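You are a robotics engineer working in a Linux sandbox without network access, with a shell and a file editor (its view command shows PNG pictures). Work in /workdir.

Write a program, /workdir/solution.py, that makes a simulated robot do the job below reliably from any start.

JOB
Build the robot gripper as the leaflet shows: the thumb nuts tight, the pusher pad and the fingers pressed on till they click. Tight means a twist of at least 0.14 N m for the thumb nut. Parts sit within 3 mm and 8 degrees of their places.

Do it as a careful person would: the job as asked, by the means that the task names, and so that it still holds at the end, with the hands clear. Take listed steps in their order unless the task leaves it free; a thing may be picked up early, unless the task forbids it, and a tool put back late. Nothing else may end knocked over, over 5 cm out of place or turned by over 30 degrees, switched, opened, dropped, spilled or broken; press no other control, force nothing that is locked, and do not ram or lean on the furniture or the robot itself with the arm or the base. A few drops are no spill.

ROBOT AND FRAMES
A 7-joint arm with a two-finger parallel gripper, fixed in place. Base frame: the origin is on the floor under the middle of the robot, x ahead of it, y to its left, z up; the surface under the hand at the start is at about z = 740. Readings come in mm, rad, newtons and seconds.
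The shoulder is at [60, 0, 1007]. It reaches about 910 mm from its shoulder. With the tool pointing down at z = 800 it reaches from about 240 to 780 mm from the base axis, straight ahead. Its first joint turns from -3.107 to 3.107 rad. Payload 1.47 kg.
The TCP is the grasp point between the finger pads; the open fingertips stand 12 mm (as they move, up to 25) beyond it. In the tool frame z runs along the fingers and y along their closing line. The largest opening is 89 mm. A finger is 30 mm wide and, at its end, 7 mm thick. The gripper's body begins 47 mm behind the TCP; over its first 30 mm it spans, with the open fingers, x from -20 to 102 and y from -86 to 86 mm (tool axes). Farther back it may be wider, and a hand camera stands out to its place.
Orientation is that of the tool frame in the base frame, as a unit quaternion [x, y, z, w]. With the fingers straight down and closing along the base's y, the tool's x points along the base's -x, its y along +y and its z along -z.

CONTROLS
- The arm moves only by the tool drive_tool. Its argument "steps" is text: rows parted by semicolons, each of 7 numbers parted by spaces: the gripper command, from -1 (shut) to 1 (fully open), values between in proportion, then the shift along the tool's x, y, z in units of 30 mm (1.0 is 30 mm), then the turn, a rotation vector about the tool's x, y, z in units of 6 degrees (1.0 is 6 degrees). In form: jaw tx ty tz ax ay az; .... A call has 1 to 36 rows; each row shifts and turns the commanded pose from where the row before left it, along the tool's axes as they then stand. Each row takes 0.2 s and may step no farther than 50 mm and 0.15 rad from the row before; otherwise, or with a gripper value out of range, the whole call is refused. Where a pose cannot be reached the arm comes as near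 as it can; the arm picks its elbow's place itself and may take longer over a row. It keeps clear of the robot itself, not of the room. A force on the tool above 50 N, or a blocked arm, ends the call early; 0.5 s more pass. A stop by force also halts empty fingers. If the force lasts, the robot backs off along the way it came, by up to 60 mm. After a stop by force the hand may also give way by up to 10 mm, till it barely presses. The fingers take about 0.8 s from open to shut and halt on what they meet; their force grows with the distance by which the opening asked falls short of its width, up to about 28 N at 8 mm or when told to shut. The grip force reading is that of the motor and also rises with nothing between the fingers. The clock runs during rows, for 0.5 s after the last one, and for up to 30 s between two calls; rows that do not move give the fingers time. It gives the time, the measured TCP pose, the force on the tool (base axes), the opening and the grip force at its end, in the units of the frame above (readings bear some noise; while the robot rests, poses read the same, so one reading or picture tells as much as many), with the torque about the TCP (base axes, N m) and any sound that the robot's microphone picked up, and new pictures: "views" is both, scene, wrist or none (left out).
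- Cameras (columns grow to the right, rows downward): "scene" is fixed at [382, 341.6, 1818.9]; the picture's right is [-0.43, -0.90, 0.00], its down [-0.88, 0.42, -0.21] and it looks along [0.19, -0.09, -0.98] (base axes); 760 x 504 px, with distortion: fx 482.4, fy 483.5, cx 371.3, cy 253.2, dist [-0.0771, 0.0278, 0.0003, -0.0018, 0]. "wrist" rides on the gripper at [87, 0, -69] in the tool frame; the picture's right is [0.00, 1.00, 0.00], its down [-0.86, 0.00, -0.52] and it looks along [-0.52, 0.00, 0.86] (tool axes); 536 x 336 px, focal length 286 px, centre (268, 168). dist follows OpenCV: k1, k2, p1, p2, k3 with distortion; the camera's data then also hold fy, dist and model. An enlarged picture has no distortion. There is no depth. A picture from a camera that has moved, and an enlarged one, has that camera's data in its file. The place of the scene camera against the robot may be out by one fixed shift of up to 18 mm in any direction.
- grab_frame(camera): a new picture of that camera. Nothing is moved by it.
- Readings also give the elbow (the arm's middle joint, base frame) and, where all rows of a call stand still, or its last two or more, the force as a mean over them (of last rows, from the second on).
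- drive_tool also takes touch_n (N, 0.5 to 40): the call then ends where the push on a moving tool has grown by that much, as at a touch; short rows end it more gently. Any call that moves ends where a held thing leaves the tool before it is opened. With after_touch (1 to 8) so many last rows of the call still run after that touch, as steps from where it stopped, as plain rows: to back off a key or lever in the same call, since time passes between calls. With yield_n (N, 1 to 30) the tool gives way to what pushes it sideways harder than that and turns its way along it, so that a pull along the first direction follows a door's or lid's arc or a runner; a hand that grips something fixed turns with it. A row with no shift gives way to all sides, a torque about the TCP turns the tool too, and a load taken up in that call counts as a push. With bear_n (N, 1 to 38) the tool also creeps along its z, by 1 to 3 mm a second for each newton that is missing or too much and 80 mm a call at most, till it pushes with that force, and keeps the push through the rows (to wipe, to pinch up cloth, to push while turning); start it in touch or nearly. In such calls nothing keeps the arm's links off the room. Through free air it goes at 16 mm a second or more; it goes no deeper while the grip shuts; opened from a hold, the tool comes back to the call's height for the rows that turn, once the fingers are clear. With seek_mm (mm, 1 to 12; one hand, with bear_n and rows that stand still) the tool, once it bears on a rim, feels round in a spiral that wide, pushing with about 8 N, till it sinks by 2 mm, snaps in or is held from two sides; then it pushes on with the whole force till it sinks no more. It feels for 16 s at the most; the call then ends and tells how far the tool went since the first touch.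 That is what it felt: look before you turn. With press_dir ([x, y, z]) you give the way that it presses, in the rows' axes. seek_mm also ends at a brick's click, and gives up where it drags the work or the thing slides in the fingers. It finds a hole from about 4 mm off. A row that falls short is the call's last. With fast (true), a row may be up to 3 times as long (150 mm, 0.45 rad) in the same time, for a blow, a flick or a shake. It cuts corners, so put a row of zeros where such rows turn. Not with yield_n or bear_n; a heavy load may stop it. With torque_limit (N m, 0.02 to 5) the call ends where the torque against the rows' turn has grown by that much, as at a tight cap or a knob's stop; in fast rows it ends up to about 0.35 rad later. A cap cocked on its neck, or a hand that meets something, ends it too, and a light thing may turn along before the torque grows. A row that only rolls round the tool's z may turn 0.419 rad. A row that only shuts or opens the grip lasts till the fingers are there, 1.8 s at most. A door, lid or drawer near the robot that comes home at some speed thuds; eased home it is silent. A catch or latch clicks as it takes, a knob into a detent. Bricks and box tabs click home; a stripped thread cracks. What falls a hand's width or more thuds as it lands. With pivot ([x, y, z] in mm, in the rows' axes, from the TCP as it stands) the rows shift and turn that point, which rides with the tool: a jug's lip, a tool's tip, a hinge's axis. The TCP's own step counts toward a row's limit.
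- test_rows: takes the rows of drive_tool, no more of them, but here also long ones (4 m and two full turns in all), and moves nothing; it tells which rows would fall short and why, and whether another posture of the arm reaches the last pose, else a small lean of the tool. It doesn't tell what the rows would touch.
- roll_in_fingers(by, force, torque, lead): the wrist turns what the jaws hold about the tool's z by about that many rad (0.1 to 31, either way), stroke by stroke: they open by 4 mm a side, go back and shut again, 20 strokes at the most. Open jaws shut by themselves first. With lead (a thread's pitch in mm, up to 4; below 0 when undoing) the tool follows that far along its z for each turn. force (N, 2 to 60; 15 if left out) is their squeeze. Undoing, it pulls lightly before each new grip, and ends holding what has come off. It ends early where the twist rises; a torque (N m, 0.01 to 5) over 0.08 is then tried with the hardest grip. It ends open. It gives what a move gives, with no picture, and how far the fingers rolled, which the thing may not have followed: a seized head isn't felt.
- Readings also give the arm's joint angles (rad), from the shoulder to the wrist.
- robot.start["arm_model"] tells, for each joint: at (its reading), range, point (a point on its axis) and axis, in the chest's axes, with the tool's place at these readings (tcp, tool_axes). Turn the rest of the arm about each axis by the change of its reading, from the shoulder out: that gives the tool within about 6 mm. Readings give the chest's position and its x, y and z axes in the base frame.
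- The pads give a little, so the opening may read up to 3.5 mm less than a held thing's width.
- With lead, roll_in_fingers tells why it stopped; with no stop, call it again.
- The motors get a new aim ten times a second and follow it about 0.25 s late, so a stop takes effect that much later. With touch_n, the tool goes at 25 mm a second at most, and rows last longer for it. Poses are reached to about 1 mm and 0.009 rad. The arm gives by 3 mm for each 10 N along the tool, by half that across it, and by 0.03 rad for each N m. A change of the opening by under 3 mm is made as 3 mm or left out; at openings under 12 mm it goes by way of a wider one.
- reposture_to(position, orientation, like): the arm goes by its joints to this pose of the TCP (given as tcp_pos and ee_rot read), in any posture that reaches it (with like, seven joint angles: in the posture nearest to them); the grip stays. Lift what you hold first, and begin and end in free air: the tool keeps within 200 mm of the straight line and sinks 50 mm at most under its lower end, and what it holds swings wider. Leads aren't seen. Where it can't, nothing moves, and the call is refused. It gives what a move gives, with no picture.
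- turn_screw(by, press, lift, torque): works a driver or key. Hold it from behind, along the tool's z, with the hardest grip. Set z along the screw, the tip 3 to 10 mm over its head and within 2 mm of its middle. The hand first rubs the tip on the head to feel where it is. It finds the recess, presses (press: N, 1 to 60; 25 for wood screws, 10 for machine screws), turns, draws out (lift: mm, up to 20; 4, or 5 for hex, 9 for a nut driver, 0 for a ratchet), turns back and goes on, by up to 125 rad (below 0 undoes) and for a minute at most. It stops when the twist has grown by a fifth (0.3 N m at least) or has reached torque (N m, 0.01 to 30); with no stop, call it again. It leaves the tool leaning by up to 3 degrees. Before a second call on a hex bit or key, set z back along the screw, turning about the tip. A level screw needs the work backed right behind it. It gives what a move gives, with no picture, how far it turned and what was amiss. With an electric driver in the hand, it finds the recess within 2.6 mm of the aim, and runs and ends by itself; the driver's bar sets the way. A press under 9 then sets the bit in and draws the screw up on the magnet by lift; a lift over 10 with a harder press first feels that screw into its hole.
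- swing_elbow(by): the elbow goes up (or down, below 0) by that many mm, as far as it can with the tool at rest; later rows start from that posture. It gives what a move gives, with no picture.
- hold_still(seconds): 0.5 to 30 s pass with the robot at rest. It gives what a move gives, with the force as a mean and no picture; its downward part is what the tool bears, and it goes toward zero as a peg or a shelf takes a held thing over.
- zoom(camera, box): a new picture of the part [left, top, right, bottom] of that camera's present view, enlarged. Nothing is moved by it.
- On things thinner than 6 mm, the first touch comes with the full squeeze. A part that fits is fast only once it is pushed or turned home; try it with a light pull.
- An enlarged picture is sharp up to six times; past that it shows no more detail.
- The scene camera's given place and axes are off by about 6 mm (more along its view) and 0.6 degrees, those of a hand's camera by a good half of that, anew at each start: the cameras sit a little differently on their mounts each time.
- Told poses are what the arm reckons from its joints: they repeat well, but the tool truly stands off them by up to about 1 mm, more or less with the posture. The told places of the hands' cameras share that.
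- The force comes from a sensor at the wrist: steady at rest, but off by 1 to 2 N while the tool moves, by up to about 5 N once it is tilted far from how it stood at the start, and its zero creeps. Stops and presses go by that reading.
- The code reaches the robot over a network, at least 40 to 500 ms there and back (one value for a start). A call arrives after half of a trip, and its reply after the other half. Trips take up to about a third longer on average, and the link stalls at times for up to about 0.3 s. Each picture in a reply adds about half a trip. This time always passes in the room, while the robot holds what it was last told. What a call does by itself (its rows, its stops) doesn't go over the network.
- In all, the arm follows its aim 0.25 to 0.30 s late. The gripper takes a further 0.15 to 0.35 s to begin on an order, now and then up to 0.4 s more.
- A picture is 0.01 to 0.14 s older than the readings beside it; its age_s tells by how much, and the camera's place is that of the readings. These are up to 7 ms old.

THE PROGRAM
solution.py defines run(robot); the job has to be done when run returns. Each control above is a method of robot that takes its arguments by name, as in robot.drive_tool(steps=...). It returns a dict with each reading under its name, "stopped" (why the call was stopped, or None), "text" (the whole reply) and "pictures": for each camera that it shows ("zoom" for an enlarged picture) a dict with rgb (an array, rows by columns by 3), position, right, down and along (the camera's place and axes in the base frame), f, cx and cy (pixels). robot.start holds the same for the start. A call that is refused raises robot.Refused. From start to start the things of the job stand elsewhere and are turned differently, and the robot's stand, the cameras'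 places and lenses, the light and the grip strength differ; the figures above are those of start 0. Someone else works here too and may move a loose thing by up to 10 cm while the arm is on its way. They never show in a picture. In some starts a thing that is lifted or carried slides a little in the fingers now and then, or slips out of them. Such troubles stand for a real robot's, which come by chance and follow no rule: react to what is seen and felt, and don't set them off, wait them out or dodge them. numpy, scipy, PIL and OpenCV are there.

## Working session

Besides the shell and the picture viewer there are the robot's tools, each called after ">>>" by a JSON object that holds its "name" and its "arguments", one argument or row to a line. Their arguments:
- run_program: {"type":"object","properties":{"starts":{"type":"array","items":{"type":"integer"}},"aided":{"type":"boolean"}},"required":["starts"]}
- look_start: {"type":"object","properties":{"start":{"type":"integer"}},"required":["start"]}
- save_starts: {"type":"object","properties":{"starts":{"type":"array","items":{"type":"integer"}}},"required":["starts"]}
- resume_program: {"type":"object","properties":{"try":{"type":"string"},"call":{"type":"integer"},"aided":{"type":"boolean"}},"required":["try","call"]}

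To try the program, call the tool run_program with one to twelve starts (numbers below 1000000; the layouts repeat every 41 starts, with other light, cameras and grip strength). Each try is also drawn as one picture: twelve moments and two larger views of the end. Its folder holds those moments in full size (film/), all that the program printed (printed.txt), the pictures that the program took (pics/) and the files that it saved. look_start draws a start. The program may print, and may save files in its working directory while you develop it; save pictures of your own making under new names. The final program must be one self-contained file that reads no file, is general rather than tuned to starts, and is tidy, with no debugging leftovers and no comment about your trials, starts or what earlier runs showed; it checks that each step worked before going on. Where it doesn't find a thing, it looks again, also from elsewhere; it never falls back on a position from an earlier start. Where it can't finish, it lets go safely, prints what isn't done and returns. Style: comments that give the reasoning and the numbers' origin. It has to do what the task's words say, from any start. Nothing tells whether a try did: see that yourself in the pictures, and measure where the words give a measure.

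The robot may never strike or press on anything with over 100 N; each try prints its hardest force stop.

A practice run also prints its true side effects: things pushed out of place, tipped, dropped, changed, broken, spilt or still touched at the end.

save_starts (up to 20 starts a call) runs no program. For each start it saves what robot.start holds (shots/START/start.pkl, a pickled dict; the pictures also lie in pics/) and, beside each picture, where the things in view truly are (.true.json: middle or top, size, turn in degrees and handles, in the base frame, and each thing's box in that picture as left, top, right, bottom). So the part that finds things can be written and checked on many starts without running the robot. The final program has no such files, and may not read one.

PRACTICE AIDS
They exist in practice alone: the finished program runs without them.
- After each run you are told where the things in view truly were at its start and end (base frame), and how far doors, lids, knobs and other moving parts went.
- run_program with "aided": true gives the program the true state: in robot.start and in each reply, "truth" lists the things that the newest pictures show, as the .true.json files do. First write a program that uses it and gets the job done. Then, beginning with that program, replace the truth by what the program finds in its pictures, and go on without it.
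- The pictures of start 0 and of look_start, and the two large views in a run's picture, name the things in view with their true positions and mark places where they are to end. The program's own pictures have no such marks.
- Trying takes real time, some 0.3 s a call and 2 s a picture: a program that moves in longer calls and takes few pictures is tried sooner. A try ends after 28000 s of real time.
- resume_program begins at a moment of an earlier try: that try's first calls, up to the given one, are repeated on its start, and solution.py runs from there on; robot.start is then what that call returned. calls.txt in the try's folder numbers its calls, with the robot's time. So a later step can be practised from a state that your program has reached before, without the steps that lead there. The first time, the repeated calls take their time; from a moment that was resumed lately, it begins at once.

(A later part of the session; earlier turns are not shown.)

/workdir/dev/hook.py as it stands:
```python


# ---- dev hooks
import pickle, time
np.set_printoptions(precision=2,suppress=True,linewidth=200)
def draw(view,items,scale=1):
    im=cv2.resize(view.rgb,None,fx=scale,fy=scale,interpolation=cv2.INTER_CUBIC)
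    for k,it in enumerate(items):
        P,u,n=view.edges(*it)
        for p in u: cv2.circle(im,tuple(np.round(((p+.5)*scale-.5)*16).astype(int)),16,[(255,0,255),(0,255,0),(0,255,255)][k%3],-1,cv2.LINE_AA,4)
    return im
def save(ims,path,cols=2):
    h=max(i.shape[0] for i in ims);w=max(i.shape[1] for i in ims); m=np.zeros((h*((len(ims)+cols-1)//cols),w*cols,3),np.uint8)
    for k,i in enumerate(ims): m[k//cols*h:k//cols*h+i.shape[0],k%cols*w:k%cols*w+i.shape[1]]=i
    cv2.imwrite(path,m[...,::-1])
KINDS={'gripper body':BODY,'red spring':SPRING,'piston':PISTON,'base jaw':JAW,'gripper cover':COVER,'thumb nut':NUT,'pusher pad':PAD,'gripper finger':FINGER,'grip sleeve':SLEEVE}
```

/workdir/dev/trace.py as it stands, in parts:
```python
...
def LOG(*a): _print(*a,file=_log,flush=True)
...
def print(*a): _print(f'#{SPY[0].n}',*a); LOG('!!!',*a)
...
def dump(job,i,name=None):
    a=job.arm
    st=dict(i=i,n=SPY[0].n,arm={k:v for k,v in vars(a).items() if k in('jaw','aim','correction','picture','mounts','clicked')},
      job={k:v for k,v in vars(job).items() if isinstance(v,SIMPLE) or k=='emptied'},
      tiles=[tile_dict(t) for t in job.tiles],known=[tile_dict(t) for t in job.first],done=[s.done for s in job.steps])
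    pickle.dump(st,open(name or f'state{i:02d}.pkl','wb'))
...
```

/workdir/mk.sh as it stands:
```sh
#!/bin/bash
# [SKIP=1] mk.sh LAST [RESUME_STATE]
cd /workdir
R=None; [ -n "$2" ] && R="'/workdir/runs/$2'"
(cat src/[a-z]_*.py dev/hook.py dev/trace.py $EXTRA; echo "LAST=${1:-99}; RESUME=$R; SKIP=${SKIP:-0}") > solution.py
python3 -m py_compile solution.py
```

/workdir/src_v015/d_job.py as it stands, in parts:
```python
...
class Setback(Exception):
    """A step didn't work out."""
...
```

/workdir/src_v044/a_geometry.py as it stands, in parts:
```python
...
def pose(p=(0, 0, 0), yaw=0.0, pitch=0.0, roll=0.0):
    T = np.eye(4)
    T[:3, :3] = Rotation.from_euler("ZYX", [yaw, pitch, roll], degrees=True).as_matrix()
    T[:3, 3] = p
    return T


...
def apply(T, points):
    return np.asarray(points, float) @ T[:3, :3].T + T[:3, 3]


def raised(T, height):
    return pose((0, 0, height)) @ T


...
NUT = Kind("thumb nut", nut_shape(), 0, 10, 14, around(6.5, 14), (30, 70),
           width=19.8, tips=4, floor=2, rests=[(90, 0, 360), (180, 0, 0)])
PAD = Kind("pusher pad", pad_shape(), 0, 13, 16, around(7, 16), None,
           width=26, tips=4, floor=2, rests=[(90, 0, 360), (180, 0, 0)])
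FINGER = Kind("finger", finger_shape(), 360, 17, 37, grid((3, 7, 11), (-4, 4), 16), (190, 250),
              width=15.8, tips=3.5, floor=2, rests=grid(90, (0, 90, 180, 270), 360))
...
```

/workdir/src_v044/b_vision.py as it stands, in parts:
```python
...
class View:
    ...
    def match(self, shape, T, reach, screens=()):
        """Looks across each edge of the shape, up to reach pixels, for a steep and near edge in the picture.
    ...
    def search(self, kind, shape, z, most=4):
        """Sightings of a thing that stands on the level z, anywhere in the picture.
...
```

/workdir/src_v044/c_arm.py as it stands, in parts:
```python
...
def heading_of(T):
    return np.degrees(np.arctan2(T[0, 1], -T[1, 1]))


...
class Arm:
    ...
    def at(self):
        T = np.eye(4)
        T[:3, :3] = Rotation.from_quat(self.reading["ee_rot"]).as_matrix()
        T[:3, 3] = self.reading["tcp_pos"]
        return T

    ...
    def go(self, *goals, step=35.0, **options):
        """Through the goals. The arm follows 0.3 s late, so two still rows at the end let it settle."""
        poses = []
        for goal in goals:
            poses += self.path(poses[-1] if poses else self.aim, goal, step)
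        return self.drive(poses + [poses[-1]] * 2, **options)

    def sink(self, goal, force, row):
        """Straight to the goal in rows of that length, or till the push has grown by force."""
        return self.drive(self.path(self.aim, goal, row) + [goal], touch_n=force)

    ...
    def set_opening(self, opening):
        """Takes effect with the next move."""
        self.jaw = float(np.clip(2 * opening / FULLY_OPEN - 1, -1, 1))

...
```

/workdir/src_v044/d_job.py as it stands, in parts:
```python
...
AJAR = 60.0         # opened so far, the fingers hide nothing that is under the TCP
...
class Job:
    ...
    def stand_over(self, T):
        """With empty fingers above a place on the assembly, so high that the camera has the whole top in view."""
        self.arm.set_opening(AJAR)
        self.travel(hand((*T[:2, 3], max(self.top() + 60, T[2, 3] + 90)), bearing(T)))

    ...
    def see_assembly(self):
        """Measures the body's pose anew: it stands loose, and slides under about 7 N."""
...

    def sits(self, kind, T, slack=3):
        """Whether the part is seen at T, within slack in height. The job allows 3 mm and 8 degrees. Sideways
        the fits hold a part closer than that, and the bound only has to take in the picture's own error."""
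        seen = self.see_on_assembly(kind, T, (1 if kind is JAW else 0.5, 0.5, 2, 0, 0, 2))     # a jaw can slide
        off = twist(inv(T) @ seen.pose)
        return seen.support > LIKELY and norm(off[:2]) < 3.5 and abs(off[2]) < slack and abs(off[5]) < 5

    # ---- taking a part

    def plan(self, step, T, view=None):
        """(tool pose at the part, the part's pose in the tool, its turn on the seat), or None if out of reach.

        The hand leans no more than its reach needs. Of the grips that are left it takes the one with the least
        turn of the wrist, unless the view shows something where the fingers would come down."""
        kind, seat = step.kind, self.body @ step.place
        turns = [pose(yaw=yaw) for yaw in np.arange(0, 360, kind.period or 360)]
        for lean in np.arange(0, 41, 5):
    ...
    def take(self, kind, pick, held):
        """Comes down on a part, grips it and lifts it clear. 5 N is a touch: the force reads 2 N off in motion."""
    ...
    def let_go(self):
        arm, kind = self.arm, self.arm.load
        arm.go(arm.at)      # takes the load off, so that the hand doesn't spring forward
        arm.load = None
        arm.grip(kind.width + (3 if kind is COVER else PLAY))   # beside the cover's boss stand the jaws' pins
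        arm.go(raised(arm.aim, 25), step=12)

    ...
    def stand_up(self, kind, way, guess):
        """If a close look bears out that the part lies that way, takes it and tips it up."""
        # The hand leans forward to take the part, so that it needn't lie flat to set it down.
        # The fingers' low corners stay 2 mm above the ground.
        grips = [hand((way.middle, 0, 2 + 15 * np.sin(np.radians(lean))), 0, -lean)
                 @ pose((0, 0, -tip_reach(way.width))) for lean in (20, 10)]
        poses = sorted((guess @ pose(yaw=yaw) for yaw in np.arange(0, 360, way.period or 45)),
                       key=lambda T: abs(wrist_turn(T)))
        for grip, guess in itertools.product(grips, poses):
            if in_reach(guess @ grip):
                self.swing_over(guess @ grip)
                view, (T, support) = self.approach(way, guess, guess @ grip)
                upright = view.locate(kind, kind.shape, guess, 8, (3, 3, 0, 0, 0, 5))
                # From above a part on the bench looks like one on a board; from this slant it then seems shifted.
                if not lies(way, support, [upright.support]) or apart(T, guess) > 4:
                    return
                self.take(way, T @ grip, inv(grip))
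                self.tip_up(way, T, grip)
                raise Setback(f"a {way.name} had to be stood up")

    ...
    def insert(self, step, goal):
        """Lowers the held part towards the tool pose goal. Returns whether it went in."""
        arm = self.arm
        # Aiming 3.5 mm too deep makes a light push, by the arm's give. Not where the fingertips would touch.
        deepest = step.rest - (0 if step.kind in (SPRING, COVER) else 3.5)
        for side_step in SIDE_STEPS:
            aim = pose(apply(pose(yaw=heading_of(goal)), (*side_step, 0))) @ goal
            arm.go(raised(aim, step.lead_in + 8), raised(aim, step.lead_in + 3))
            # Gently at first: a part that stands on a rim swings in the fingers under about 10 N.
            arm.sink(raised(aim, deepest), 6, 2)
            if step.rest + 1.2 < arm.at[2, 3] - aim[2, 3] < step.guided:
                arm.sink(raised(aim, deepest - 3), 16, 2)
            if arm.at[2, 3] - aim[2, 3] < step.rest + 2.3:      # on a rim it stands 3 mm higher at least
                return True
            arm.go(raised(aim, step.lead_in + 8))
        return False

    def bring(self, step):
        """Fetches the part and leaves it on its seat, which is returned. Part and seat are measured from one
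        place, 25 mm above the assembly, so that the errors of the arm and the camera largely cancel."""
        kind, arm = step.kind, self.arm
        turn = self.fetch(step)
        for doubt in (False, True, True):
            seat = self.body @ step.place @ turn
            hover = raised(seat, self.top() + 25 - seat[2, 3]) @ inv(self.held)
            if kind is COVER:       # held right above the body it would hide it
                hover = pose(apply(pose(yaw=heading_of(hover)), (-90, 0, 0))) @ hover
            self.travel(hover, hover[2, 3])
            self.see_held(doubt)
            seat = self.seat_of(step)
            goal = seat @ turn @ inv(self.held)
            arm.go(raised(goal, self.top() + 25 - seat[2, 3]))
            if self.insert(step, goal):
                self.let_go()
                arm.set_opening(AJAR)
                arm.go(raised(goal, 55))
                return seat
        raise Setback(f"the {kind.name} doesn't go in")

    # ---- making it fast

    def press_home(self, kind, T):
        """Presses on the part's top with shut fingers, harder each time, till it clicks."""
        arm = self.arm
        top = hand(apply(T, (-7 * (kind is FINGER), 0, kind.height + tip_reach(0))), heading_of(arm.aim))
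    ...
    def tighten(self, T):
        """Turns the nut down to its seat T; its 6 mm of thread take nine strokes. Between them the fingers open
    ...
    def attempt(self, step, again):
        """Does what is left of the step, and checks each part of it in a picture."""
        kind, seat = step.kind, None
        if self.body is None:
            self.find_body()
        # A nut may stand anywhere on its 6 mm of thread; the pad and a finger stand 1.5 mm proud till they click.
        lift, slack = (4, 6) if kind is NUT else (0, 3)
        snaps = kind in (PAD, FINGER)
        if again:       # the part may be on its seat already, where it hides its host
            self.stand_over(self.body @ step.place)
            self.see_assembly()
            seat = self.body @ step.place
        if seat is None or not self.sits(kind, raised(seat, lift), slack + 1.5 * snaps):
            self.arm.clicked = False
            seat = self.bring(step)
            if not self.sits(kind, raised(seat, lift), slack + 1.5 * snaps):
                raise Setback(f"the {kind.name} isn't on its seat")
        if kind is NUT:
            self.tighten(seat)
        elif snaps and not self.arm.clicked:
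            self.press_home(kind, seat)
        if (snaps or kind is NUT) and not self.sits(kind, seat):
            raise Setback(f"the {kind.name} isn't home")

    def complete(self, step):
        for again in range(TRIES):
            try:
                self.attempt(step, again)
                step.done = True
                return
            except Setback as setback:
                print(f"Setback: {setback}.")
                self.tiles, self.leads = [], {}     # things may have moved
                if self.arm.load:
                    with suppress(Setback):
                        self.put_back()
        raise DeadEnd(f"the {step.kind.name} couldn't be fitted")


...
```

View /tmp/m.png

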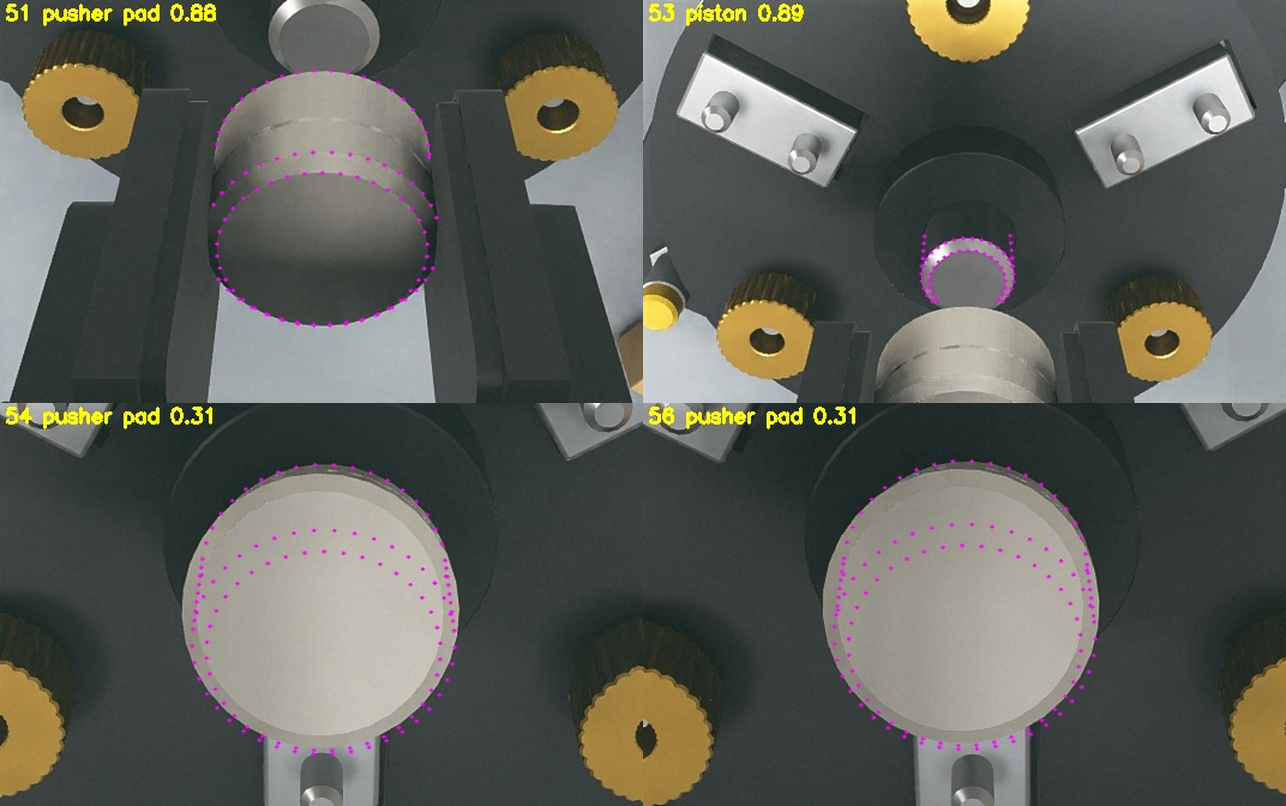

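```bash
cd /workdir && cat > dev/ins.py <<'EOF'
import sys,re,collections,numpy as np
LEAD={'spring':(40,17),'piston':(38,0),'jaw':(16,0),'cover':(34,4.5),'thumb nut':(9,6),'pusher pad':(9,1.5),'finger':(8,1.5),'sleeve':(21,0)}
P=lambda l:np.array(re.search(r'p=\[([^]]*)\]',l)[1].split(),float)
F=lambda l:np.array(re.search(r'F=\[([^]]*)\]',l)[1].split(),float)
S=collections.defaultdict(list); G=collections.defaultdict(list); R=collections.defaultdict(list)
for r in sys.argv[1:]:
    try: L=open(r+'/trace.txt').read().split('\n')
    except: continue
    for i,l in enumerate(L):
        if m:=re.match(r'=== step \d+ (.*) at call',l): k=m[1]
        if "{'touch_n': 6}" in l and 'p=[' in L[i-1]:
            a=P(L[i-1])-(0,0,LEAD[k][0]+3); h=P(l)[2]-a[2]-LEAD[k][1]
            if "'touch_n': 16" in L[i+1]:
                d=P(L[i+1])-a; S[k].append(f"{r[5:]}:{h:.1f}>{d[2]-LEAD[k][1]:.1f}/{np.hypot(*d[:2]):.1f}/{F(L[i+1])[2]:.0f}N")
            elif h<2.3: G[k].append(h)
            else: R[k].append(round(h,1))
for k in LEAD:
    print(k,'gentle ok',len(G[k]),np.percentile(G[k],[0,50,95,100]).round(1) if G[k] else '','rim',R[k]); print('    firm',len(S[k]),' '.join(S[k][:40]))
EOF
python3 dev/ins.py runs/029_* runs/032_* runs/045_* runs/02[0-2]_* runs/019_*; grep -h "Setback" runs/0[12][0-9]_*/printed.txt runs/032*/printed.txt runs/045*/printed.txt | sed -E 's/^#[0-9]+ //' | sort | uniq -c | sort -rn | head -30
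```

```text
spring gentle ok 34 [-1.3 -0.2  0.4  0.5] rim []
    firm 0 
piston gentle ok 33 [-0.7 -0.2  0.5  0.7] rim [np.float64(33.6), np.float64(35.6), np.float64(35.4), np.float64(36.0), np.float64(34.6), np.float64(34.8), np.float64(35.0), np.float64(35.8), np.float64(35.8), np.float64(35.4), np.float64(35.9)]
    firm 1 029_start46:20.2>20.3/0.2/-2N
jaw gentle ok 90 [-1.7 -0.1  0.7  1.7] rim [np.float64(13.3), np.float64(14.5), np.float64(14.1), np.float64(13.6), np.float64(13.3), np.float64(13.7), np.float64(15.6), np.float64(16.5), np.float64(14.3), np.float64(13.6), np.float64(13.0), np.float64(14.1), np.float64(13.5), np.float64(13.9), np.float64(13.7), np.float64(13.8), np.float64(14.3), np.float64(15.4), np.float64(13.7), np.float64(13.3), np.float64(14.2), np.float64(14.8), np.float64(14.9), np.float64(15.1), np.float64(15.5), np.float64(14.8), np.float64(13.8), np.float64(13.1), np.float64(14.3), np.float64(15.7), np.float64(16.1), np.float64(15.2), np.float64(13.9), np.float64(14.0), np.float64(13.8), np.float64(14.3), np.float64(13.7), np.float64(13.6), np.float64(14.1), np.float64(13.5), np.float64(13.0), np.float64(15.7), np.float64(13.4), np.float64(14.9), np.float64(12.9), np.float64(12.9), np.float64(14.5), np.float64(14.6), np.float64(13.1), np.float64(14.8), np.float64(12.7), np.float64(13.8), np.float64(14.9), np.float64(13.2), np.float64(13.2), np.float64(14.7), np.float64(13.7), np.float64(14.9), np.float64(13.9), np.float64(13.6), np.float64(13.2), np.float64(15.0), np.float64(14.8), np.float64(13.7), np.float64(14.0), np.float64(14.1), np.float64(14.3), np.float64(13.1), np.float64(13.4), np.float64(14.7)]
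    firm 9 029_start18:11.8>-1.0/0.7/9N 029_start18:12.8>-0.6/1.7/9N 029_start41:12.5>-0.3/0.4/8N 029_start46:12.8>-0.5/0.2/8N 032_start18:12.9>-0.6/1.1/12N 032_start18:13.1>-0.2/0.3/10N 032_start41:12.6>-0.7/0.5/7N 032_start41:12.8>-0.3/0.5/8N 019_start14:13.2>-0.1/0.4/7N
cover gentle ok 33 [-1.1  0.2  1.4  1.9] rim [np.float64(11.2), np.float64(29.9), np.float64(11.3), np.float64(29.1), np.float64(9.9), np.float64(29.1), np.float64(10.5), np.float64(27.1), np.float64(11.5), np.float64(10.8), np.float64(12.1), np.float64(10.5), np.float64(11.0), np.float64(9.9), np.float64(11.6), np.float64(7.5), np.float64(10.9), np.float64(10.4), np.float64(10.2), np.float64(11.1), np.float64(9.9), np.float64(10.2), np.float64(9.2), np.float64(9.9), np.float64(26.8), np.float64(10.4), np.float64(11.1), np.float64(10.7), np.float64(28.5)]
    firm 0 
thumb nut gentle ok 98 [-3.   0.   1.1  1.3] rim []
    firm 0 
pusher pad gentle ok 27 [-1.4 -0.4  0.1  0.7] rim [np.float64(6.1)]
    firm 5 032_start10:4.7>-0.8/0.8/8N 045_start50:4.4>1.4/2.5/11N 045_start54:4.9>-1.3/1.3/9N 045_start59:5.5>-0.7/0.5/11N 019_start8:6.0>0.7/1.3/11N
finger gentle ok 72 [-1.6 -0.2  0.6  1.2] rim [np.float64(6.3), np.float64(5.5)]
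    firm 28 029_start16:4.3>3.9/0.3/-0N 029_start16:5.2>0.0/0.3/11N 029_start17:4.7>4.2/0.8/-0N 029_start17:4.5>0.0/0.4/12N 032_start10:5.3>5.4/0.5/1N 032_start10:4.6>-0.4/0.2/11N 032_start18:4.7>-0.3/0.6/12N 032_start41:4.2>4.2/0.5/-0N 032_start41:4.8>4.9/0.5/0N 032_start41:3.2>-1.2/0.6/7N 032_start44:4.3>-0.3/0.3/11N 032_start44:4.2>-0.4/0.4/8N 032_start57:3.1>-1.5/0.2/8N 045_start42:4.3>-0.4/0.3/12N 045_start56:4.7>4.6/0.4/1N 045_start56:4.7>4.7/0.5/1N 045_start56:5.1>-1.2/0.7/0N 045_start59:5.3>5.5/0.1/1N 045_start59:4.4>0.0/0.7/0N 045_start59:4.0>-0.8/0.4/10N 019_start13:3.4>-1.4/0.1/10N 019_start13:3.7>3.8/0.0/1N 019_start13:5.8>5.8/1.2/1N 019_start13:4.1>3.2/0.5/-0N 019_start13:4.2>3.9/0.1/1N 019_start14:3.9>-0.6/0.5/8N 019_start16:3.7>-0.9/0.3/8N 019_start8:4.2>-0.2/0.2/10N
sleeve gentle ok 80 [-1.4 -0.3  0.6  1. ] rim [np.float64(18.3), np.float64(18.3), np.float64(18.7), np.float64(18.1)]
    firm 7 029_start16:17.8>-0.6/1.2/10N 029_start45:17.7>-0.8/0.8/10N 029_start46:17.9>-0.3/0.1/11N 029_start8:17.0>-1.1/0.1/9N 045_start55:16.5>-1.5/1.4/7N 045_start56:17.9>-0.6/0.1/12N 019_start8:17.6>-0.5/0.9/10N
     10 Setback: the jaw slipped out of the fingers.
      8 Setback: the finger didn't click.
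      8 Setback: the body isn't where it was.
      6 Setback: the body wasn't found.
      4 Setback: the thumb nut slipped out of the fingers.
      4 Setback: the finger slipped out of the fingers.
      3 Setback: the sleeve slipped out of the fingers.
      2 Setback: the fingers didn't get the thumb nut.
      2 Setback: the fingers didn't get the jaw.
      1 Setback: the thumb nut isn't home.
      1 Setback: the thumb nut didn't get tight.
      1 Setback: the spring slipped out of the fingers.
      1 Setback: the spring isn't on its seat.
      1 Setback: the pusher pad isn't on its seat.
      1 Setback: the piston slipped out of the fingers.
      1 Setback: the fingers didn't get the piston.
      1 Setback: the cover slipped out of the fingers.
      1 Setback: the arm fell short of its goal.
      1 <run_path>.Setback: the sleeve slipped out of the fingers
      1 <run_path>.Setback: the robot refused a move (it found no way there; nothing moved)
      1 <run_path>.Setback: the cover doesn't go in
      1 <run_path>.Setback: the arm fell short of its goal
      1 <run_path>.Setback: no thumb nut was found
      1     raise Setback(f"the {kind.name} slipped out of the fingers")
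      1     raise Setback(f"the {kind.name} doesn't go in")
      1     raise Setback(f"the robot refused a move ({refusal})") from refusal
      1     raise Setback(f"no {kind.name} was found")
      1     raise Setback("the arm fell short of its goal")
```

```bash
cd /workdir && sed -n '/def approach/,/def let_go/p' src/d_job.py
```

```text
    def approach(self, kind, T, pick):
        """Takes a close look at the part from 70 mm short of the grip, where the fingers clear the tallest part.
        For a round one, which can be gripped any way round, the view takes in the ground about it."""
        self.arm.set_opening(kind.width + PLAY)
        self.travel(pick @ pose((0, 0, -70)))
        return self.examine(kind, T, 12 if kind.period else 24)

    def take(self, kind, pick, held):
        """Comes down on a part, grips it and lifts it clear. 5 N is a touch: the force reads 2 N off in motion."""
        arm, self.origin = self.arm, pick @ held
        if abs(wrist_turn(pick) - wrist_turn(arm.aim)) > 20:
            arm.go(pick @ pose((0, 0, -70)))
        if arm.go(pick @ pose((0, 0, -30)), pick, step=10, touch_n=5):
            arm.grip(0)
            if arm.grips(kind):
                arm.load = kind
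                # The pads centre and square the part; the rest of the arm's miss stays in the grip.
                self.held = nudge(twist(inv(arm.at) @ pick) * (1, 0, 1, 0, 1, 0)) @ held
                arm.go(raised(pick, 30), step=15)       # straight up, as the spring stands over a dowel
                return
            arm.grip(kind.width + PLAY)
        arm.go(pick @ pose((0, 0, -70)))
        raise Setback(f"the fingers didn't get the {kind.name}")

    def fetch(self, step):
        """Finds the step's part and lifts it. Returns how it is to be turned on its seat."""
        kind = step.kind
        for T in self.candidates(kind):
            if plan := self.plan(step, T):
                view, (T, support) = self.approach(kind, T, plan[0])
                if support > LIKELY and (plan := self.plan(step, T, view)):
                    pick, held, turn = plan
                    self.take(kind, pick, held)
                    self.emptied.append(T)
                    return turn
        raise DeadEnd(f"no {kind.name} was found within reach")

    def let_go(self):
```

```bash
cd /workdir && python3 - <<'EOF'
p='src/d_job.py'; s=open(p).read()
def rep(a,b):
    global s
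    assert s.count(a)==1,a
    s=s.replace(a,b)
rep("        arm, self.origin = self.arm, pick @ held\n","        arm = self.arm\n")
rep("""                    pick, held, turn = plan
""","""                    pick, held, turn = plan
                    self.origin = pick @ held
""")
rep("""                self.take(way, T @ grip, inv(grip))
""","""                self.origin = T
                self.take(way, T @ grip, inv(grip))
""")
rep("""            if self.insert(step, goal):
                self.let_go()
                arm.set_opening(AJAR)
                arm.go(raised(goal, 55))
                return seat
""","""            if self.insert(step, goal):
                left = arm.at
                self.let_go()
                opening = arm.opening
                arm.set_opening(AJAR)
                arm.go(raised(goal, 55))
                if arm.clicked or self.is_on(kind, seat):
                    return seat
                arm.set_opening(opening)        # most likely it stands cocked where it was left: off again
                self.take(kind, left, self.held)
                arm.go(raised(left, step.lead_in + 30))
""")
rep("""    # ---- taking a part
""","""    def is_on(self, kind, seat):
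        \"\"\"Whether the part is on its seat, if not yet fast: a nut may stand anywhere on its 6 mm of thread,
        and the pad and a finger stand 1.5 mm proud till they click.\"\"\"
        if kind is NUT:
            return self.sits(kind, raised(seat, 4), 6)
        return self.sits(kind, seat, 4.5 if kind in (PAD, FINGER) else 3)

    # ---- taking a part
""")
a=s.index("        # A nut may stand anywhere on its 6 mm of thread; the pad and a finger stand"); b=s.index("    def complete(self, step):")
s=s[:a]+'''        if again:       # the part may be on its seat already, where it hides its host
            self.stand_over(self.body @ step.place)
            self.see_assembly()
            seat = self.body @ step.place
        if seat is None or not self.is_on(kind, seat):
            self.arm.clicked = False
            seat = self.bring(step)
        if kind is NUT:
            self.tighten(seat)
        elif kind in (PAD, FINGER) and not self.arm.clicked:
            self.press_home(kind, seat)
        if not self.sits(kind, seat):
            raise Setback(f"the {kind.name} isn't home")

'''+s[b:]
open(p,'w').write(s)
EOF
sed -n '/def attempt/,/def complete/p' src/d_job.py; ./mk.sh 9 045_start50/state09.pkl
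```

```text
    def attempt(self, step, again):
        """Does what is left of the step, and checks each part of it in a picture."""
        kind, seat = step.kind, None
        if self.body is None:
            self.find_body()
        if again:       # the part may be on its seat already, where it hides its host
            self.stand_over(self.body @ step.place)
            self.see_assembly()
            seat = self.body @ step.place
        if seat is None or not self.is_on(kind, seat):
            self.arm.clicked = False
            seat = self.bring(step)
        if kind is NUT:
            self.tighten(seat)
        elif kind in (PAD, FINGER) and not self.arm.clicked:
            self.press_home(kind, seat)
        if not self.sits(kind, seat):
            raise Setback(f"the {kind.name} isn't home")

    def complete(self, step):
```

```bash
cd /workdir && python3 - <<'EOF'
p='src/d_job.py'; s=open(p).read()
a='''        if not self.sits(kind, seat):
            raise Setback(f"the {kind.name} isn't home")'''
assert a in s
s=s.replace(a,'''        if kind in (NUT, PAD, FINGER) and not self.sits(kind, seat):
            raise Setback(f"the {kind.name} isn't home")''')
s=s.replace("if arm.clicked or self.is_on(kind, seat):","if self.is_on(kind, seat) or arm.clicked:       # what has clicked home mustn't be pulled")
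open(p,'w').write(s)
EOF
./mk.sh 9 045_start50/state09.pkl; for r in runs/029_* runs/032_* runs/045_*; do awk '/=== step/{k=$4} /heard/{match($0,/heard[^]]*/); print k, substr($0,RSTART,RLENGTH)}' $r/trace.txt; done | sort | uniq -c
```

```text
     64 finger heard: snap'
      1 finger heard: thud'
     23 pusher heard: snap'
      1 sleeve heard: thud'
      2 thumb heard: thud'
```

>>> {"name": "resume_program", "arguments": {
  "try": "045_start50",
  "call": 343
}}

```text
start 50: the program ran to its end; ended at 933 s after 24 calls; force stops 0; side effects: none; picture: runs/046_start50/film.png
truly, at the start (base frame, mm): gripper body middle [575.0, 136.0, 780.0], turned -14.0 degrees; red spring middle [633.0, 334.0, 777.0], turned -80.0 degrees; piston middle [554.0, 321.0, 796.0], turned -80.0 degrees; base jaw middle [421.0, 481.0, 779.0], turned -80.0 degrees; grip sleeve middle [537.0, -89.0, 770.0], turned -110.0 degrees; base jaw middle [435.0, 397.0, 779.0], turned -80.0 degrees; grip sleeve middle [508.0, -168.0, 770.0], turned -110.0 degrees; base jaw middle [449.0, 314.0, 779.0], turned -80.0 degrees; grip sleeve middle [478.0, -248.0, 770.0], turned -110.0 degrees; gripper cover middle [561.0, 464.0, 770.0], turned -80.0 degrees; gripper finger middle [462.0, -61.0, 778.0], turned -110.0 degrees; thumb nut middle [612.0, -116.0, 767.0], turned -110.0 degrees; gripper finger middle [433.0, -141.0, 778.0], turned -110.0 degrees; thumb nut middle [583.0, -196.0, 767.0], turned -110.0 degrees; gripper finger middle [403.0, -220.0, 778.0], turned -110.0 degrees; thumb nut middle [553.0, -276.0, 767.0], turned -110.0 degrees
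truly, at the end (base frame, mm): gripper body middle [575.0, 135.0, 780.0], turned -14.0 degrees; base jaw middle [583.0, 170.0, 807.0], turned 76.0 degrees; grip sleeve middle [537.0, -89.0, 770.0], turned -110.0 degrees; base jaw middle [601.0, 110.0, 807.0], turned -44.0 degrees; grip sleeve middle [508.0, -168.0, 770.0], turned -110.0 degrees; base jaw middle [540.0, 125.0, 807.0], turned -164.0 degrees; grip sleeve middle [478.0, -248.0, 770.0], turned -110.0 degrees; gripper cover middle [575.0, 135.0, 814.0], turned -134.0 degrees; gripper finger middle [462.0, -61.0, 778.0], turned -110.0 degrees; thumb nut middle [618.0, 148.0, 819.0], turned -106.0 degrees; gripper finger middle [433.0, -141.0, 778.0], turned -110.0 degrees; thumb nut middle [542.0, 167.0, 819.0], turned -162.0 degrees; gripper finger middle [403.0, -220.0, 778.0], turned -110.0 degrees; thumb nut middle [564.0, 92.0, 819.0], turned -30.0 degrees; pusher pad middle [575.0, 135.0, 837.0], turned -104.0 degrees; robot gripper leaflet middle [859.0, 93.0, 873.0], turned -90.0 degrees
#366 The gripper is built.
```

```bash
cd /workdir && grep -cE "touch_n': 16" runs/046_start50/trace.txt; cat > dev/x5.py <<'EOF'

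# ---- retake of the cocked pad, then cock each later part once on purpose
_fetch=Job.fetch; _insert=Job.insert; SEEN=set()
def fetch(job, step):
    if step.kind is not PAD or PAD in SEEN: return _fetch(job,step)
    SEEN.add(PAD)
    T=pose((499.75,362.89,760.94)); pick,held,turn=job.plan(step,T)
    job.origin=pick@held
    left=job.arm.at.copy(); left[:3,3]=(577,136.2,863.2)
    job.arm.set_opening(35); job.take(step.kind,left,held); job.arm.go(raised(left,step.lead_in+30)); return turn
Job.fetch=fetch
def insert(job,step,goal):
    if step.kind is PAD or step in SEEN: return _insert(job,step,goal)
    SEEN.add(step); k=job.steps.index(step)
    aim=pose(apply(pose(yaw=heading_of(goal)),[(2.5,0,0),(-2.5,0,0),(0,2,0)][k%3]))@goal
    job.arm.go(raised(aim, step.lead_in + 8), raised(aim, step.lead_in + 3))
    job.arm.sink(raised(aim,step.lead_in-7),14,2); LOG('COCKED on purpose')
    return True
Job.insert=insert
EOF
python3 - <<'EOF'
import pickle
st=pickle.load(open('/workdir/runs/045_start50/state09.pkl','rb')); r=pickle.load(open('/workdir/runs/045_start50/retry361.pkl','rb'))
r['tiles']=st['tiles']; pickle.dump(r,open('/workdir/runs/045_start50/x.pkl','wb'))
EOF
EXTRA=dev/x5.py ./mk.sh 99 045_start50/x.pkl
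```

```text
0
```

>>> {"name": "resume_program", "arguments": {
  "try": "045_start50",
  "call": 360
}}

```text
start 50: the program ran to its end; ended at 1344 s after 231 calls; force stops 0; side effects: none; picture: runs/047_start50/film.png
truly, at the start (base frame, mm): gripper body middle [575.0, 136.0, 780.0], turned -14.0 degrees; red spring middle [633.0, 334.0, 777.0], turned -80.0 degrees; piston middle [554.0, 321.0, 796.0], turned -80.0 degrees; base jaw middle [421.0, 481.0, 779.0], turned -80.0 degrees; grip sleeve middle [537.0, -89.0, 770.0], turned -110.0 degrees; base jaw middle [435.0, 397.0, 779.0], turned -80.0 degrees; grip sleeve middle [508.0, -168.0, 770.0], turned -110.0 degrees; base jaw middle [449.0, 314.0, 779.0], turned -80.0 degrees; grip sleeve middle [478.0, -248.0, 770.0], turned -110.0 degrees; gripper cover middle [561.0, 464.0, 770.0], turned -80.0 degrees; gripper finger middle [462.0, -61.0, 778.0], turned -110.0 degrees; thumb nut middle [612.0, -116.0, 767.0], turned -110.0 degrees; gripper finger middle [433.0, -141.0, 778.0], turned -110.0 degrees; thumb nut middle [583.0, -196.0, 767.0], turned -110.0 degrees; gripper finger middle [403.0, -220.0, 778.0], turned -110.0 degrees; thumb nut middle [553.0, -276.0, 767.0], turned -110.0 degrees
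truly, at the end (base frame, mm): gripper body middle [575.0, 135.0, 780.0], turned -14.0 degrees; base jaw middle [583.0, 170.0, 807.0], turned 76.0 degrees; grip sleeve middle [537.0, -89.0, 770.0], turned -110.0 degrees; base jaw middle [601.0, 110.0, 807.0], turned -44.0 degrees; grip sleeve middle [508.0, -168.0, 770.0], turned -110.0 degrees; grip sleeve middle [478.0, -248.0, 770.0], turned -110.0 degrees; gripper cover middle [575.0, 135.0, 814.0], turned -134.0 degrees; gripper finger middle [536.0, 124.0, 837.0], turned -164.0 degrees; thumb nut middle [618.0, 148.0, 819.0], turned -106.0 degrees; gripper finger middle [637.0, 131.0, 820.0], turned -44.0 degrees; thumb nut middle [542.0, 167.0, 819.0], turned -162.0 degrees; gripper finger middle [604.0, 107.0, 837.0], turned -44.0 degrees; thumb nut middle [564.0, 92.0, 819.0], turned -30.0 degrees; pusher pad middle [575.0, 135.0, 837.0], turned -105.0 degrees; gripper fittings board middle [508.0, -168.0, 750.0], turned -110.0 degrees
#445 Setback: the fingers didn't get the finger.
#592 Stopped: no finger was found within reach. Not done: finger, sleeve, sleeve, sleeve
```

```bash
cd /workdir && grep -vE "^  #[0-9]+ drive [0-9]+  t" runs/047_start50/trace.txt | cut -c1-150 | head -64; cd runs/047_start50; ls v0*.jpg | head -40 | tr '\n' ' '
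```

```text
=== step 9 pusher pad at call 361 real 50
  #362 drive 9 {'touch_n': 5} t=925 p=[577.  136.4 863.2] F=[-0.4 -0.3  0.7] w=34.8 M=0.0 G=0.0  
  v001 pusher pad sup=0.84 at=[571.7  134.82 864.  ] yaw=-163.7 d=[  2.6   -0.26  -0.28  -0.   -21.84   0.  ] px/mm=6.8
  held moved [-2.6  -0.26  0.28] [ -0.   -21.84  -0.  ]
  v002 body sup=0.57 at=[574.91 135.38 741.37] yaw=-163.8 d=[-0.    0.15  0.43  0.    0.    0.07] px/mm=2.1
  v003 piston sup=0.87 at=[574.67 135.19 767.39] yaw=-163.8 d=[ 0.29  0.12  0.03  0.    0.   -0.  ] px/mm=3.4
  #372 drive 8 {'touch_n': 6} t=938 p=[567.4 133.  863.2] F=[-0.6 -0.7  0.5] w=25.9 M=0.03 G=23.9 stopped in row 7: TOUCH 
  #373 drive 6 {'touch_n': 16} t=940 p=[567.3 132.7 858.7] F=[-1.8 -0.7  7.4] w=25.9 M=0.02 G=24.4  
  v004 pusher pad sup=0.86 at=[574.68 135.37 831.48] yaw=-163.8 d=[-0.07 -0.18  1.09  0.    0.   -0.  ] px/mm=8.2
  #380 drive 13 {'touch_n': 38} t=952 p=[574.1 135.3 869.6] F=[-2.  -0.2 16.6] w=0.0 M=-0.01 G=18.0  ['heard: snap']
  v005 pusher pad sup=0.70 at=[574.68 135.27 830.25] yaw=-163.8 d=[-0.04 -0.07 -0.14  0.    0.   -0.  ] px/mm=8.0
=== step 10 finger at call 384 real 125
  v006 finger sup=0.87 at=[462.13 -60.55 760.94] yaw=-110.3 d=[-0.21  0.68  0.    0.    0.   -0.38] px/mm=4.3
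  v007 finger sup=0.52 at=[462.15 -60.47 760.94] yaw=69.7 d=[ 0.29 -0.68  0.    0.    0.   -0.35] px/mm=4.3
  plan wrist=78 lean=0 clutter=0.00
  #387 drive 10 {'touch_n': 5} t=975 p=[462.3 -60.6 789.2] F=[-0.1 -0.2  0.8] w=24.3 M=0.0 G=0.0  
  v008 finger sup=0.67 at=[535.31 124.12 871.32] yaw=-163.6 d=[ 0.01 -0.1   0.16  0.   -0.05  0.  ] px/mm=4.3
  held moved [-0.01 -0.1  -0.16] [-0.   -0.05 -0.  ]
  v009 body sup=0.60 at=[574.58 135.39 741.52] yaw=-164.3 d=[ 0.32 -0.1   0.58  0.    0.   -0.53] px/mm=1.8
  v010 jaw sup=0.80 at=[539.73 125.76 789.48] yaw=-164.1 d=[ 0.25 -0.16 -0.03  0.    0.    0.24] px/mm=4.5
  #396 drive 6 {'touch_n': 14} t=988 p=[532.9 124.  855.3] F=[-0.4 -0.5  1.6] w=15.9 M=0.0 G=23.8 stopped in row 6: TOUCH 
COCKED on purpose
  v011 finger sup=0.39 at=[532.17 124.34 822.29] yaw=-164.9 d=[ 2.66 -0.7   2.81  0.    0.   -0.82] px/mm=5.2
  #402 drive 8 {'touch_n': 5} t=997 p=[532.7 124.6 854.9] F=[-0.1 -0.6  0.9] w=24.8 M=-0.01 G=0.0  
  v012 finger sup=0.76 at=[535.05 124.38 870.42] yaw=-164.1 d=[ 0.68  0.19 -0.47  0.    0.04 -0.  ] px/mm=4.3
  held moved [-0.68  0.19  0.47] [ 0.    0.04 -0.  ]
  v013 body sup=0.61 at=[574.87 135.66 741.4 ] yaw=-164.1 d=[-0.35 -0.18  0.46  0.    0.    0.23] px/mm=1.8
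  v014 jaw sup=0.83 at=[540.38 125.87 789.38] yaw=-164.1 d=[-0.05 -0.06 -0.03  0.    0.   -0.07] px/mm=4.5
  #412 drive 8 {'touch_n': 6} t=1009 p=[536.9 124.7 852.8] F=[-0.3 -0.8  0.3] w=15.9 M=-0.01 G=23.4 stopped in row 6: TOUCH 
  #413 drive 6 {'touch_n': 16} t=1011 p=[536.3 124.8 848.2] F=[-1.8 -3.5  9.4] w=15.9 M=0.0 G=23.9  
  v015 finger sup=0.85 at=[536.51 125.16 821.37] yaw=-164.1 d=[-1.09 -0.37  1.99  0.    0.    0.05] px/mm=5.2
  #420 drive 12 {'touch_n': 38} t=1022 p=[540.8 125.8 879.8] F=[-0.4 -0.9 16.7] w=0.0 M=0.02 G=17.9  ['heard: snap']
  v016 finger sup=0.84 at=[536.71 124.86 820.34] yaw=-164.0 d=[-1.19 -0.03  0.97  0.    0.    0.09] px/mm=5.3
=== step 11 finger at call 424 real 262
  v017 finger sup=0.92 at=[ 432.51 -140.7   760.94] yaw=-110.3 d=[ 0.05  0.22  0.    0.    0.   -0.47] px/mm=4.3
  v018 finger sup=0.54 at=[ 432.51 -140.63  760.94] yaw=69.8 d=[ 0.01 -0.2   0.    0.    0.   -0.35] px/mm=4.3
  plan wrist=-90 lean=0 clutter=0.00
  #427 drive 11 {'touch_n': 5} t=1037 p=[ 432.3 -140.9  789.1] F=[ 0.2 -0.3  1.1] w=25.1 M=0.0 G=0.1  
  v019 finger sup=0.63 at=[603.66 107.48 882.01] yaw=-44.1 d=[ 0.    0.16  0.38 -0.   -0.06  0.  ] px/mm=4.3
  held moved [ 0.   -0.16 -0.38] [-0.    0.06 -0.  ]
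  v020 body sup=0.60 at=[574.73 135.08 741.05] yaw=-163.5 d=[0.3  0.52 0.11 0.   0.   0.57] px/mm=2.4
  v021 jaw sup=0.82 at=[600.65 110.63 789.  ] yaw=-44.0 d=[-0.27  0.11 -0.05  0.    0.   -0.54] px/mm=4.5
  #436 drive 7 {'touch_n': 14} t=1050 p=[607.3 109.1 855.3] F=[-3.2 -1.3 11.2] w=15.9 M=-0.02 G=23.6  
COCKED on purpose
  v022 finger sup=0.20 at=[607.9  106.3  818.14] yaw=-46.5 d=[ 3.22  1.93 -0.86  0.    0.   -2.47] px/mm=5.2
  #442 drive 8 {'touch_n': 5} t=1059 p=[607.5 109.3 855.3] F=[ 0.5 -0.6  1. ] w=24.8 M=0.0 G=0.0  
!!! Setback: the fingers didn't get the finger.
=== retry at call 445
  v023 body sup=0.51 at=[574.91 135.7  741.23] yaw=-164.0 d=[-0.35 -0.54  0.29  0.    0.   -0.49] px/mm=2.3
  v024 finger sup=0.17 at=[607.7  109.05 821.21] yaw=-47.9 d=[ 1.2   3.6   1.97  0.    0.   -3.89] px/mm=5.3
  #450 repos   t=1072 p=[ 417.2  129.9 1064.8] F=[ 0.6 -1.   0.4] w=59.9 M=0.04 G=0.1  
stray finger [ 433. -141.] U=0.00 
  v025 finger sup=0.91 at=[ 402.99 -220.49  760.94] yaw=-110.3 d=[0.35 0.2  0.   0.   0.   0.44] px/mm=4.3
  v026 finger sup=0.53 at=[ 403.   -220.37  760.94] yaw=69.8 d=[-0.24 -0.16  0.    0.    0.    0.57] px/mm=4.3
  plan wrist=-78 lean=0 clutter=0.00
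  #477 drive 11 {'touch_n': 5} t=1124 p=[ 402.5 -220.2  789.1] F=[ 0.4 -0.3  1. ] w=24.3 M=0.01 G=0.0  
  v027 finger sup=0.78 at=[603.91 107.8  880.89] yaw=-44.3 d=[-0.01  0.03  0.04 -0.   -0.05 -0.  ] px/mm=4.3
  held moved [-0.01 -0.03 -0.04] [-0.    0.05  0.  ]
  v028 body sup=0.52 at=[574.65 134.89 740.91] yaw=-163.4 d=[ 0.47  0.71 -0.03  0.    0.    0.55] px/mm=2.4
  v029 jaw sup=0.83 at=[600.67 110.43 788.93] yaw=-43.9 d=[-0.19  0.14  0.01  0.    0.   -0.47] px/mm=4.5
  #486 drive 8 {'touch_n': 6} t=1137 p=[604.3 107.2 853.1] F=[-0.3 -1.1  1.9] w=15.9 M=-0.01 G=24.0 stopped in row 6: TOUCH 
  #487 drive 7 {'touch_n': 16} t=1139 p=[604.5 107.2 852.8] F=[-0.5 -0.7  1.1] w=15.9 M=0.0 G=23.8 stopped in row 7: TOUCH 
  #490 drive 8 {'touch_n': 6} t=1144 p=[605.1 106.6 853.5] F=[-0.2  0.   0.8] w=15.9 M=0.0 G=23.7 stopped in row 5: TOUCH 
  #491 drive 7 {'touch_n': 16} t=1146 p=[604.9 106.6 853.1] F=[-0.5 -0.1  0.3] w=15.9 M=0.0 G=24.0 stopped in row 7: TOUCH 
v001.jpg v002.jpg v003.jpg v004.jpg v005.jpg v006.jpg v007.jpg v008.jpg v009.jpg v010.jpg v011.jpg v012.jpg v013.jpg v014.jpg v015.jpg v016.jpg v017.jpg v018.jpg v019.jpg v020.jpg v021.jpg v022.jpg v023.jpg v024.jpg v025.jpg v026.jpg v027.jpg v028.jpg v029.jpg v030.jpg v031.jpg v032.jpg v033.jpg v034.jpg v035.jpg v036.jpg v037.jpg v038.jpg v039.jpg v040.jpg 
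```

```bash
cd /workdir && cp -r src src_v047 && grep "=== step 1[34]" runs/045_start42/trace.txt && python3 - <<'EOF'
import pickle,numpy as np
st=pickle.load(open('/workdir/runs/045_start42/state14.pkl','rb'))
B=st['job']['body']; a=np.radians(25); R=np.eye(4); R[:2,:2]=[[np.cos(a),-np.sin(a)],[np.sin(a),np.cos(a)]]
B=B@R; B[:2,3]+=(-60,50); st['job']['body']=B
pickle.dump(st,open('/workdir/runs/045_start42/x.pkl','wb')); print(st['n'])
EOF
./mk.sh 99 045_start42/x.pkl
```

```text
=== step 13 sleeve at call 428 real 1719
=== step 14 sleeve at call 445 real 1780
445
```

>>> {"name": "resume_program", "arguments": {
  "try": "045_start42",
  "call": 445
}}

```text
start 42: the program ran to its end; ended at 1196 s after 77 calls; force stops 0; side effects: none; picture: runs/048_start42/film.png
truly, at the start (base frame, mm): gripper body middle [566.0, 81.0, 780.0], turned 138.0 degrees; red spring middle [634.0, 348.0, 777.0], turned -87.0 degrees; piston middle [554.0, 344.0, 796.0], turned -87.0 degrees; base jaw middle [440.0, 518.0, 779.0], turned -87.0 degrees; grip sleeve middle [493.0, -143.0, 770.0], turned -87.0 degrees; base jaw middle [444.0, 433.0, 779.0], turned -87.0 degrees; grip sleeve middle [498.0, -228.0, 770.0], turned -87.0 degrees; base jaw middle [449.0, 348.0, 779.0], turned -87.0 degrees; grip sleeve middle [503.0, -313.0, 770.0], turned -87.0 degrees; gripper cover middle [577.0, 485.0, 770.0], turned -87.0 degrees; gripper finger middle [413.0, -148.0, 778.0], turned -87.0 degrees; thumb nut middle [573.0, -138.0, 767.0], turned -87.0 degrees; gripper finger middle [418.0, -232.0, 778.0], turned -87.0 degrees; thumb nut middle [578.0, -223.0, 767.0], turned -87.0 degrees; gripper finger middle [423.0, -317.0, 778.0], turned -87.0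 degrees; thumb nut middle [582.0, -308.0, 767.0], turned -87.0 degrees
truly, at the end (base frame, mm): gripper body middle [565.0, 81.0, 780.0], turned 138.0 degrees; base jaw middle [542.0, 55.0, 807.0], turned -132.0 degrees; grip sleeve middle [599.0, 74.0, 844.0], turned -80.0 degrees; base jaw middle [555.0, 115.0, 807.0], turned 108.0 degrees; grip sleeve middle [555.0, 113.0, 844.0], turned -143.0 degrees; base jaw middle [600.0, 74.0, 807.0], turned -12.0 degrees; grip sleeve middle [543.0, 56.0, 844.0], turned -5.0 degrees; gripper cover middle [565.0, 81.0, 814.0], turned -102.0 degrees; gripper finger middle [605.0, 73.0, 837.0], turned -12.0 degrees; thumb nut middle [521.0, 91.0, 819.0], turned -104.0 degrees; gripper finger middle [553.0, 120.0, 837.0], turned 108.0 degrees; thumb nut middle [579.0, 38.0, 819.0], turned -166.0 degrees; gripper finger middle [538.0, 51.0, 837.0], turned -132.0 degrees; thumb nut middle [595.0, 115.0, 819.0], turned -39.0 degrees; pusher pad middle [566.0, 81.0, 837.0], turned -141.0 degrees; robot gripper leaflet middle [836.0, 120.0, 873.0], turned -99.0 degrees
#453 Setback: the body isn't where it was.
#521 The gripper is built.
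```

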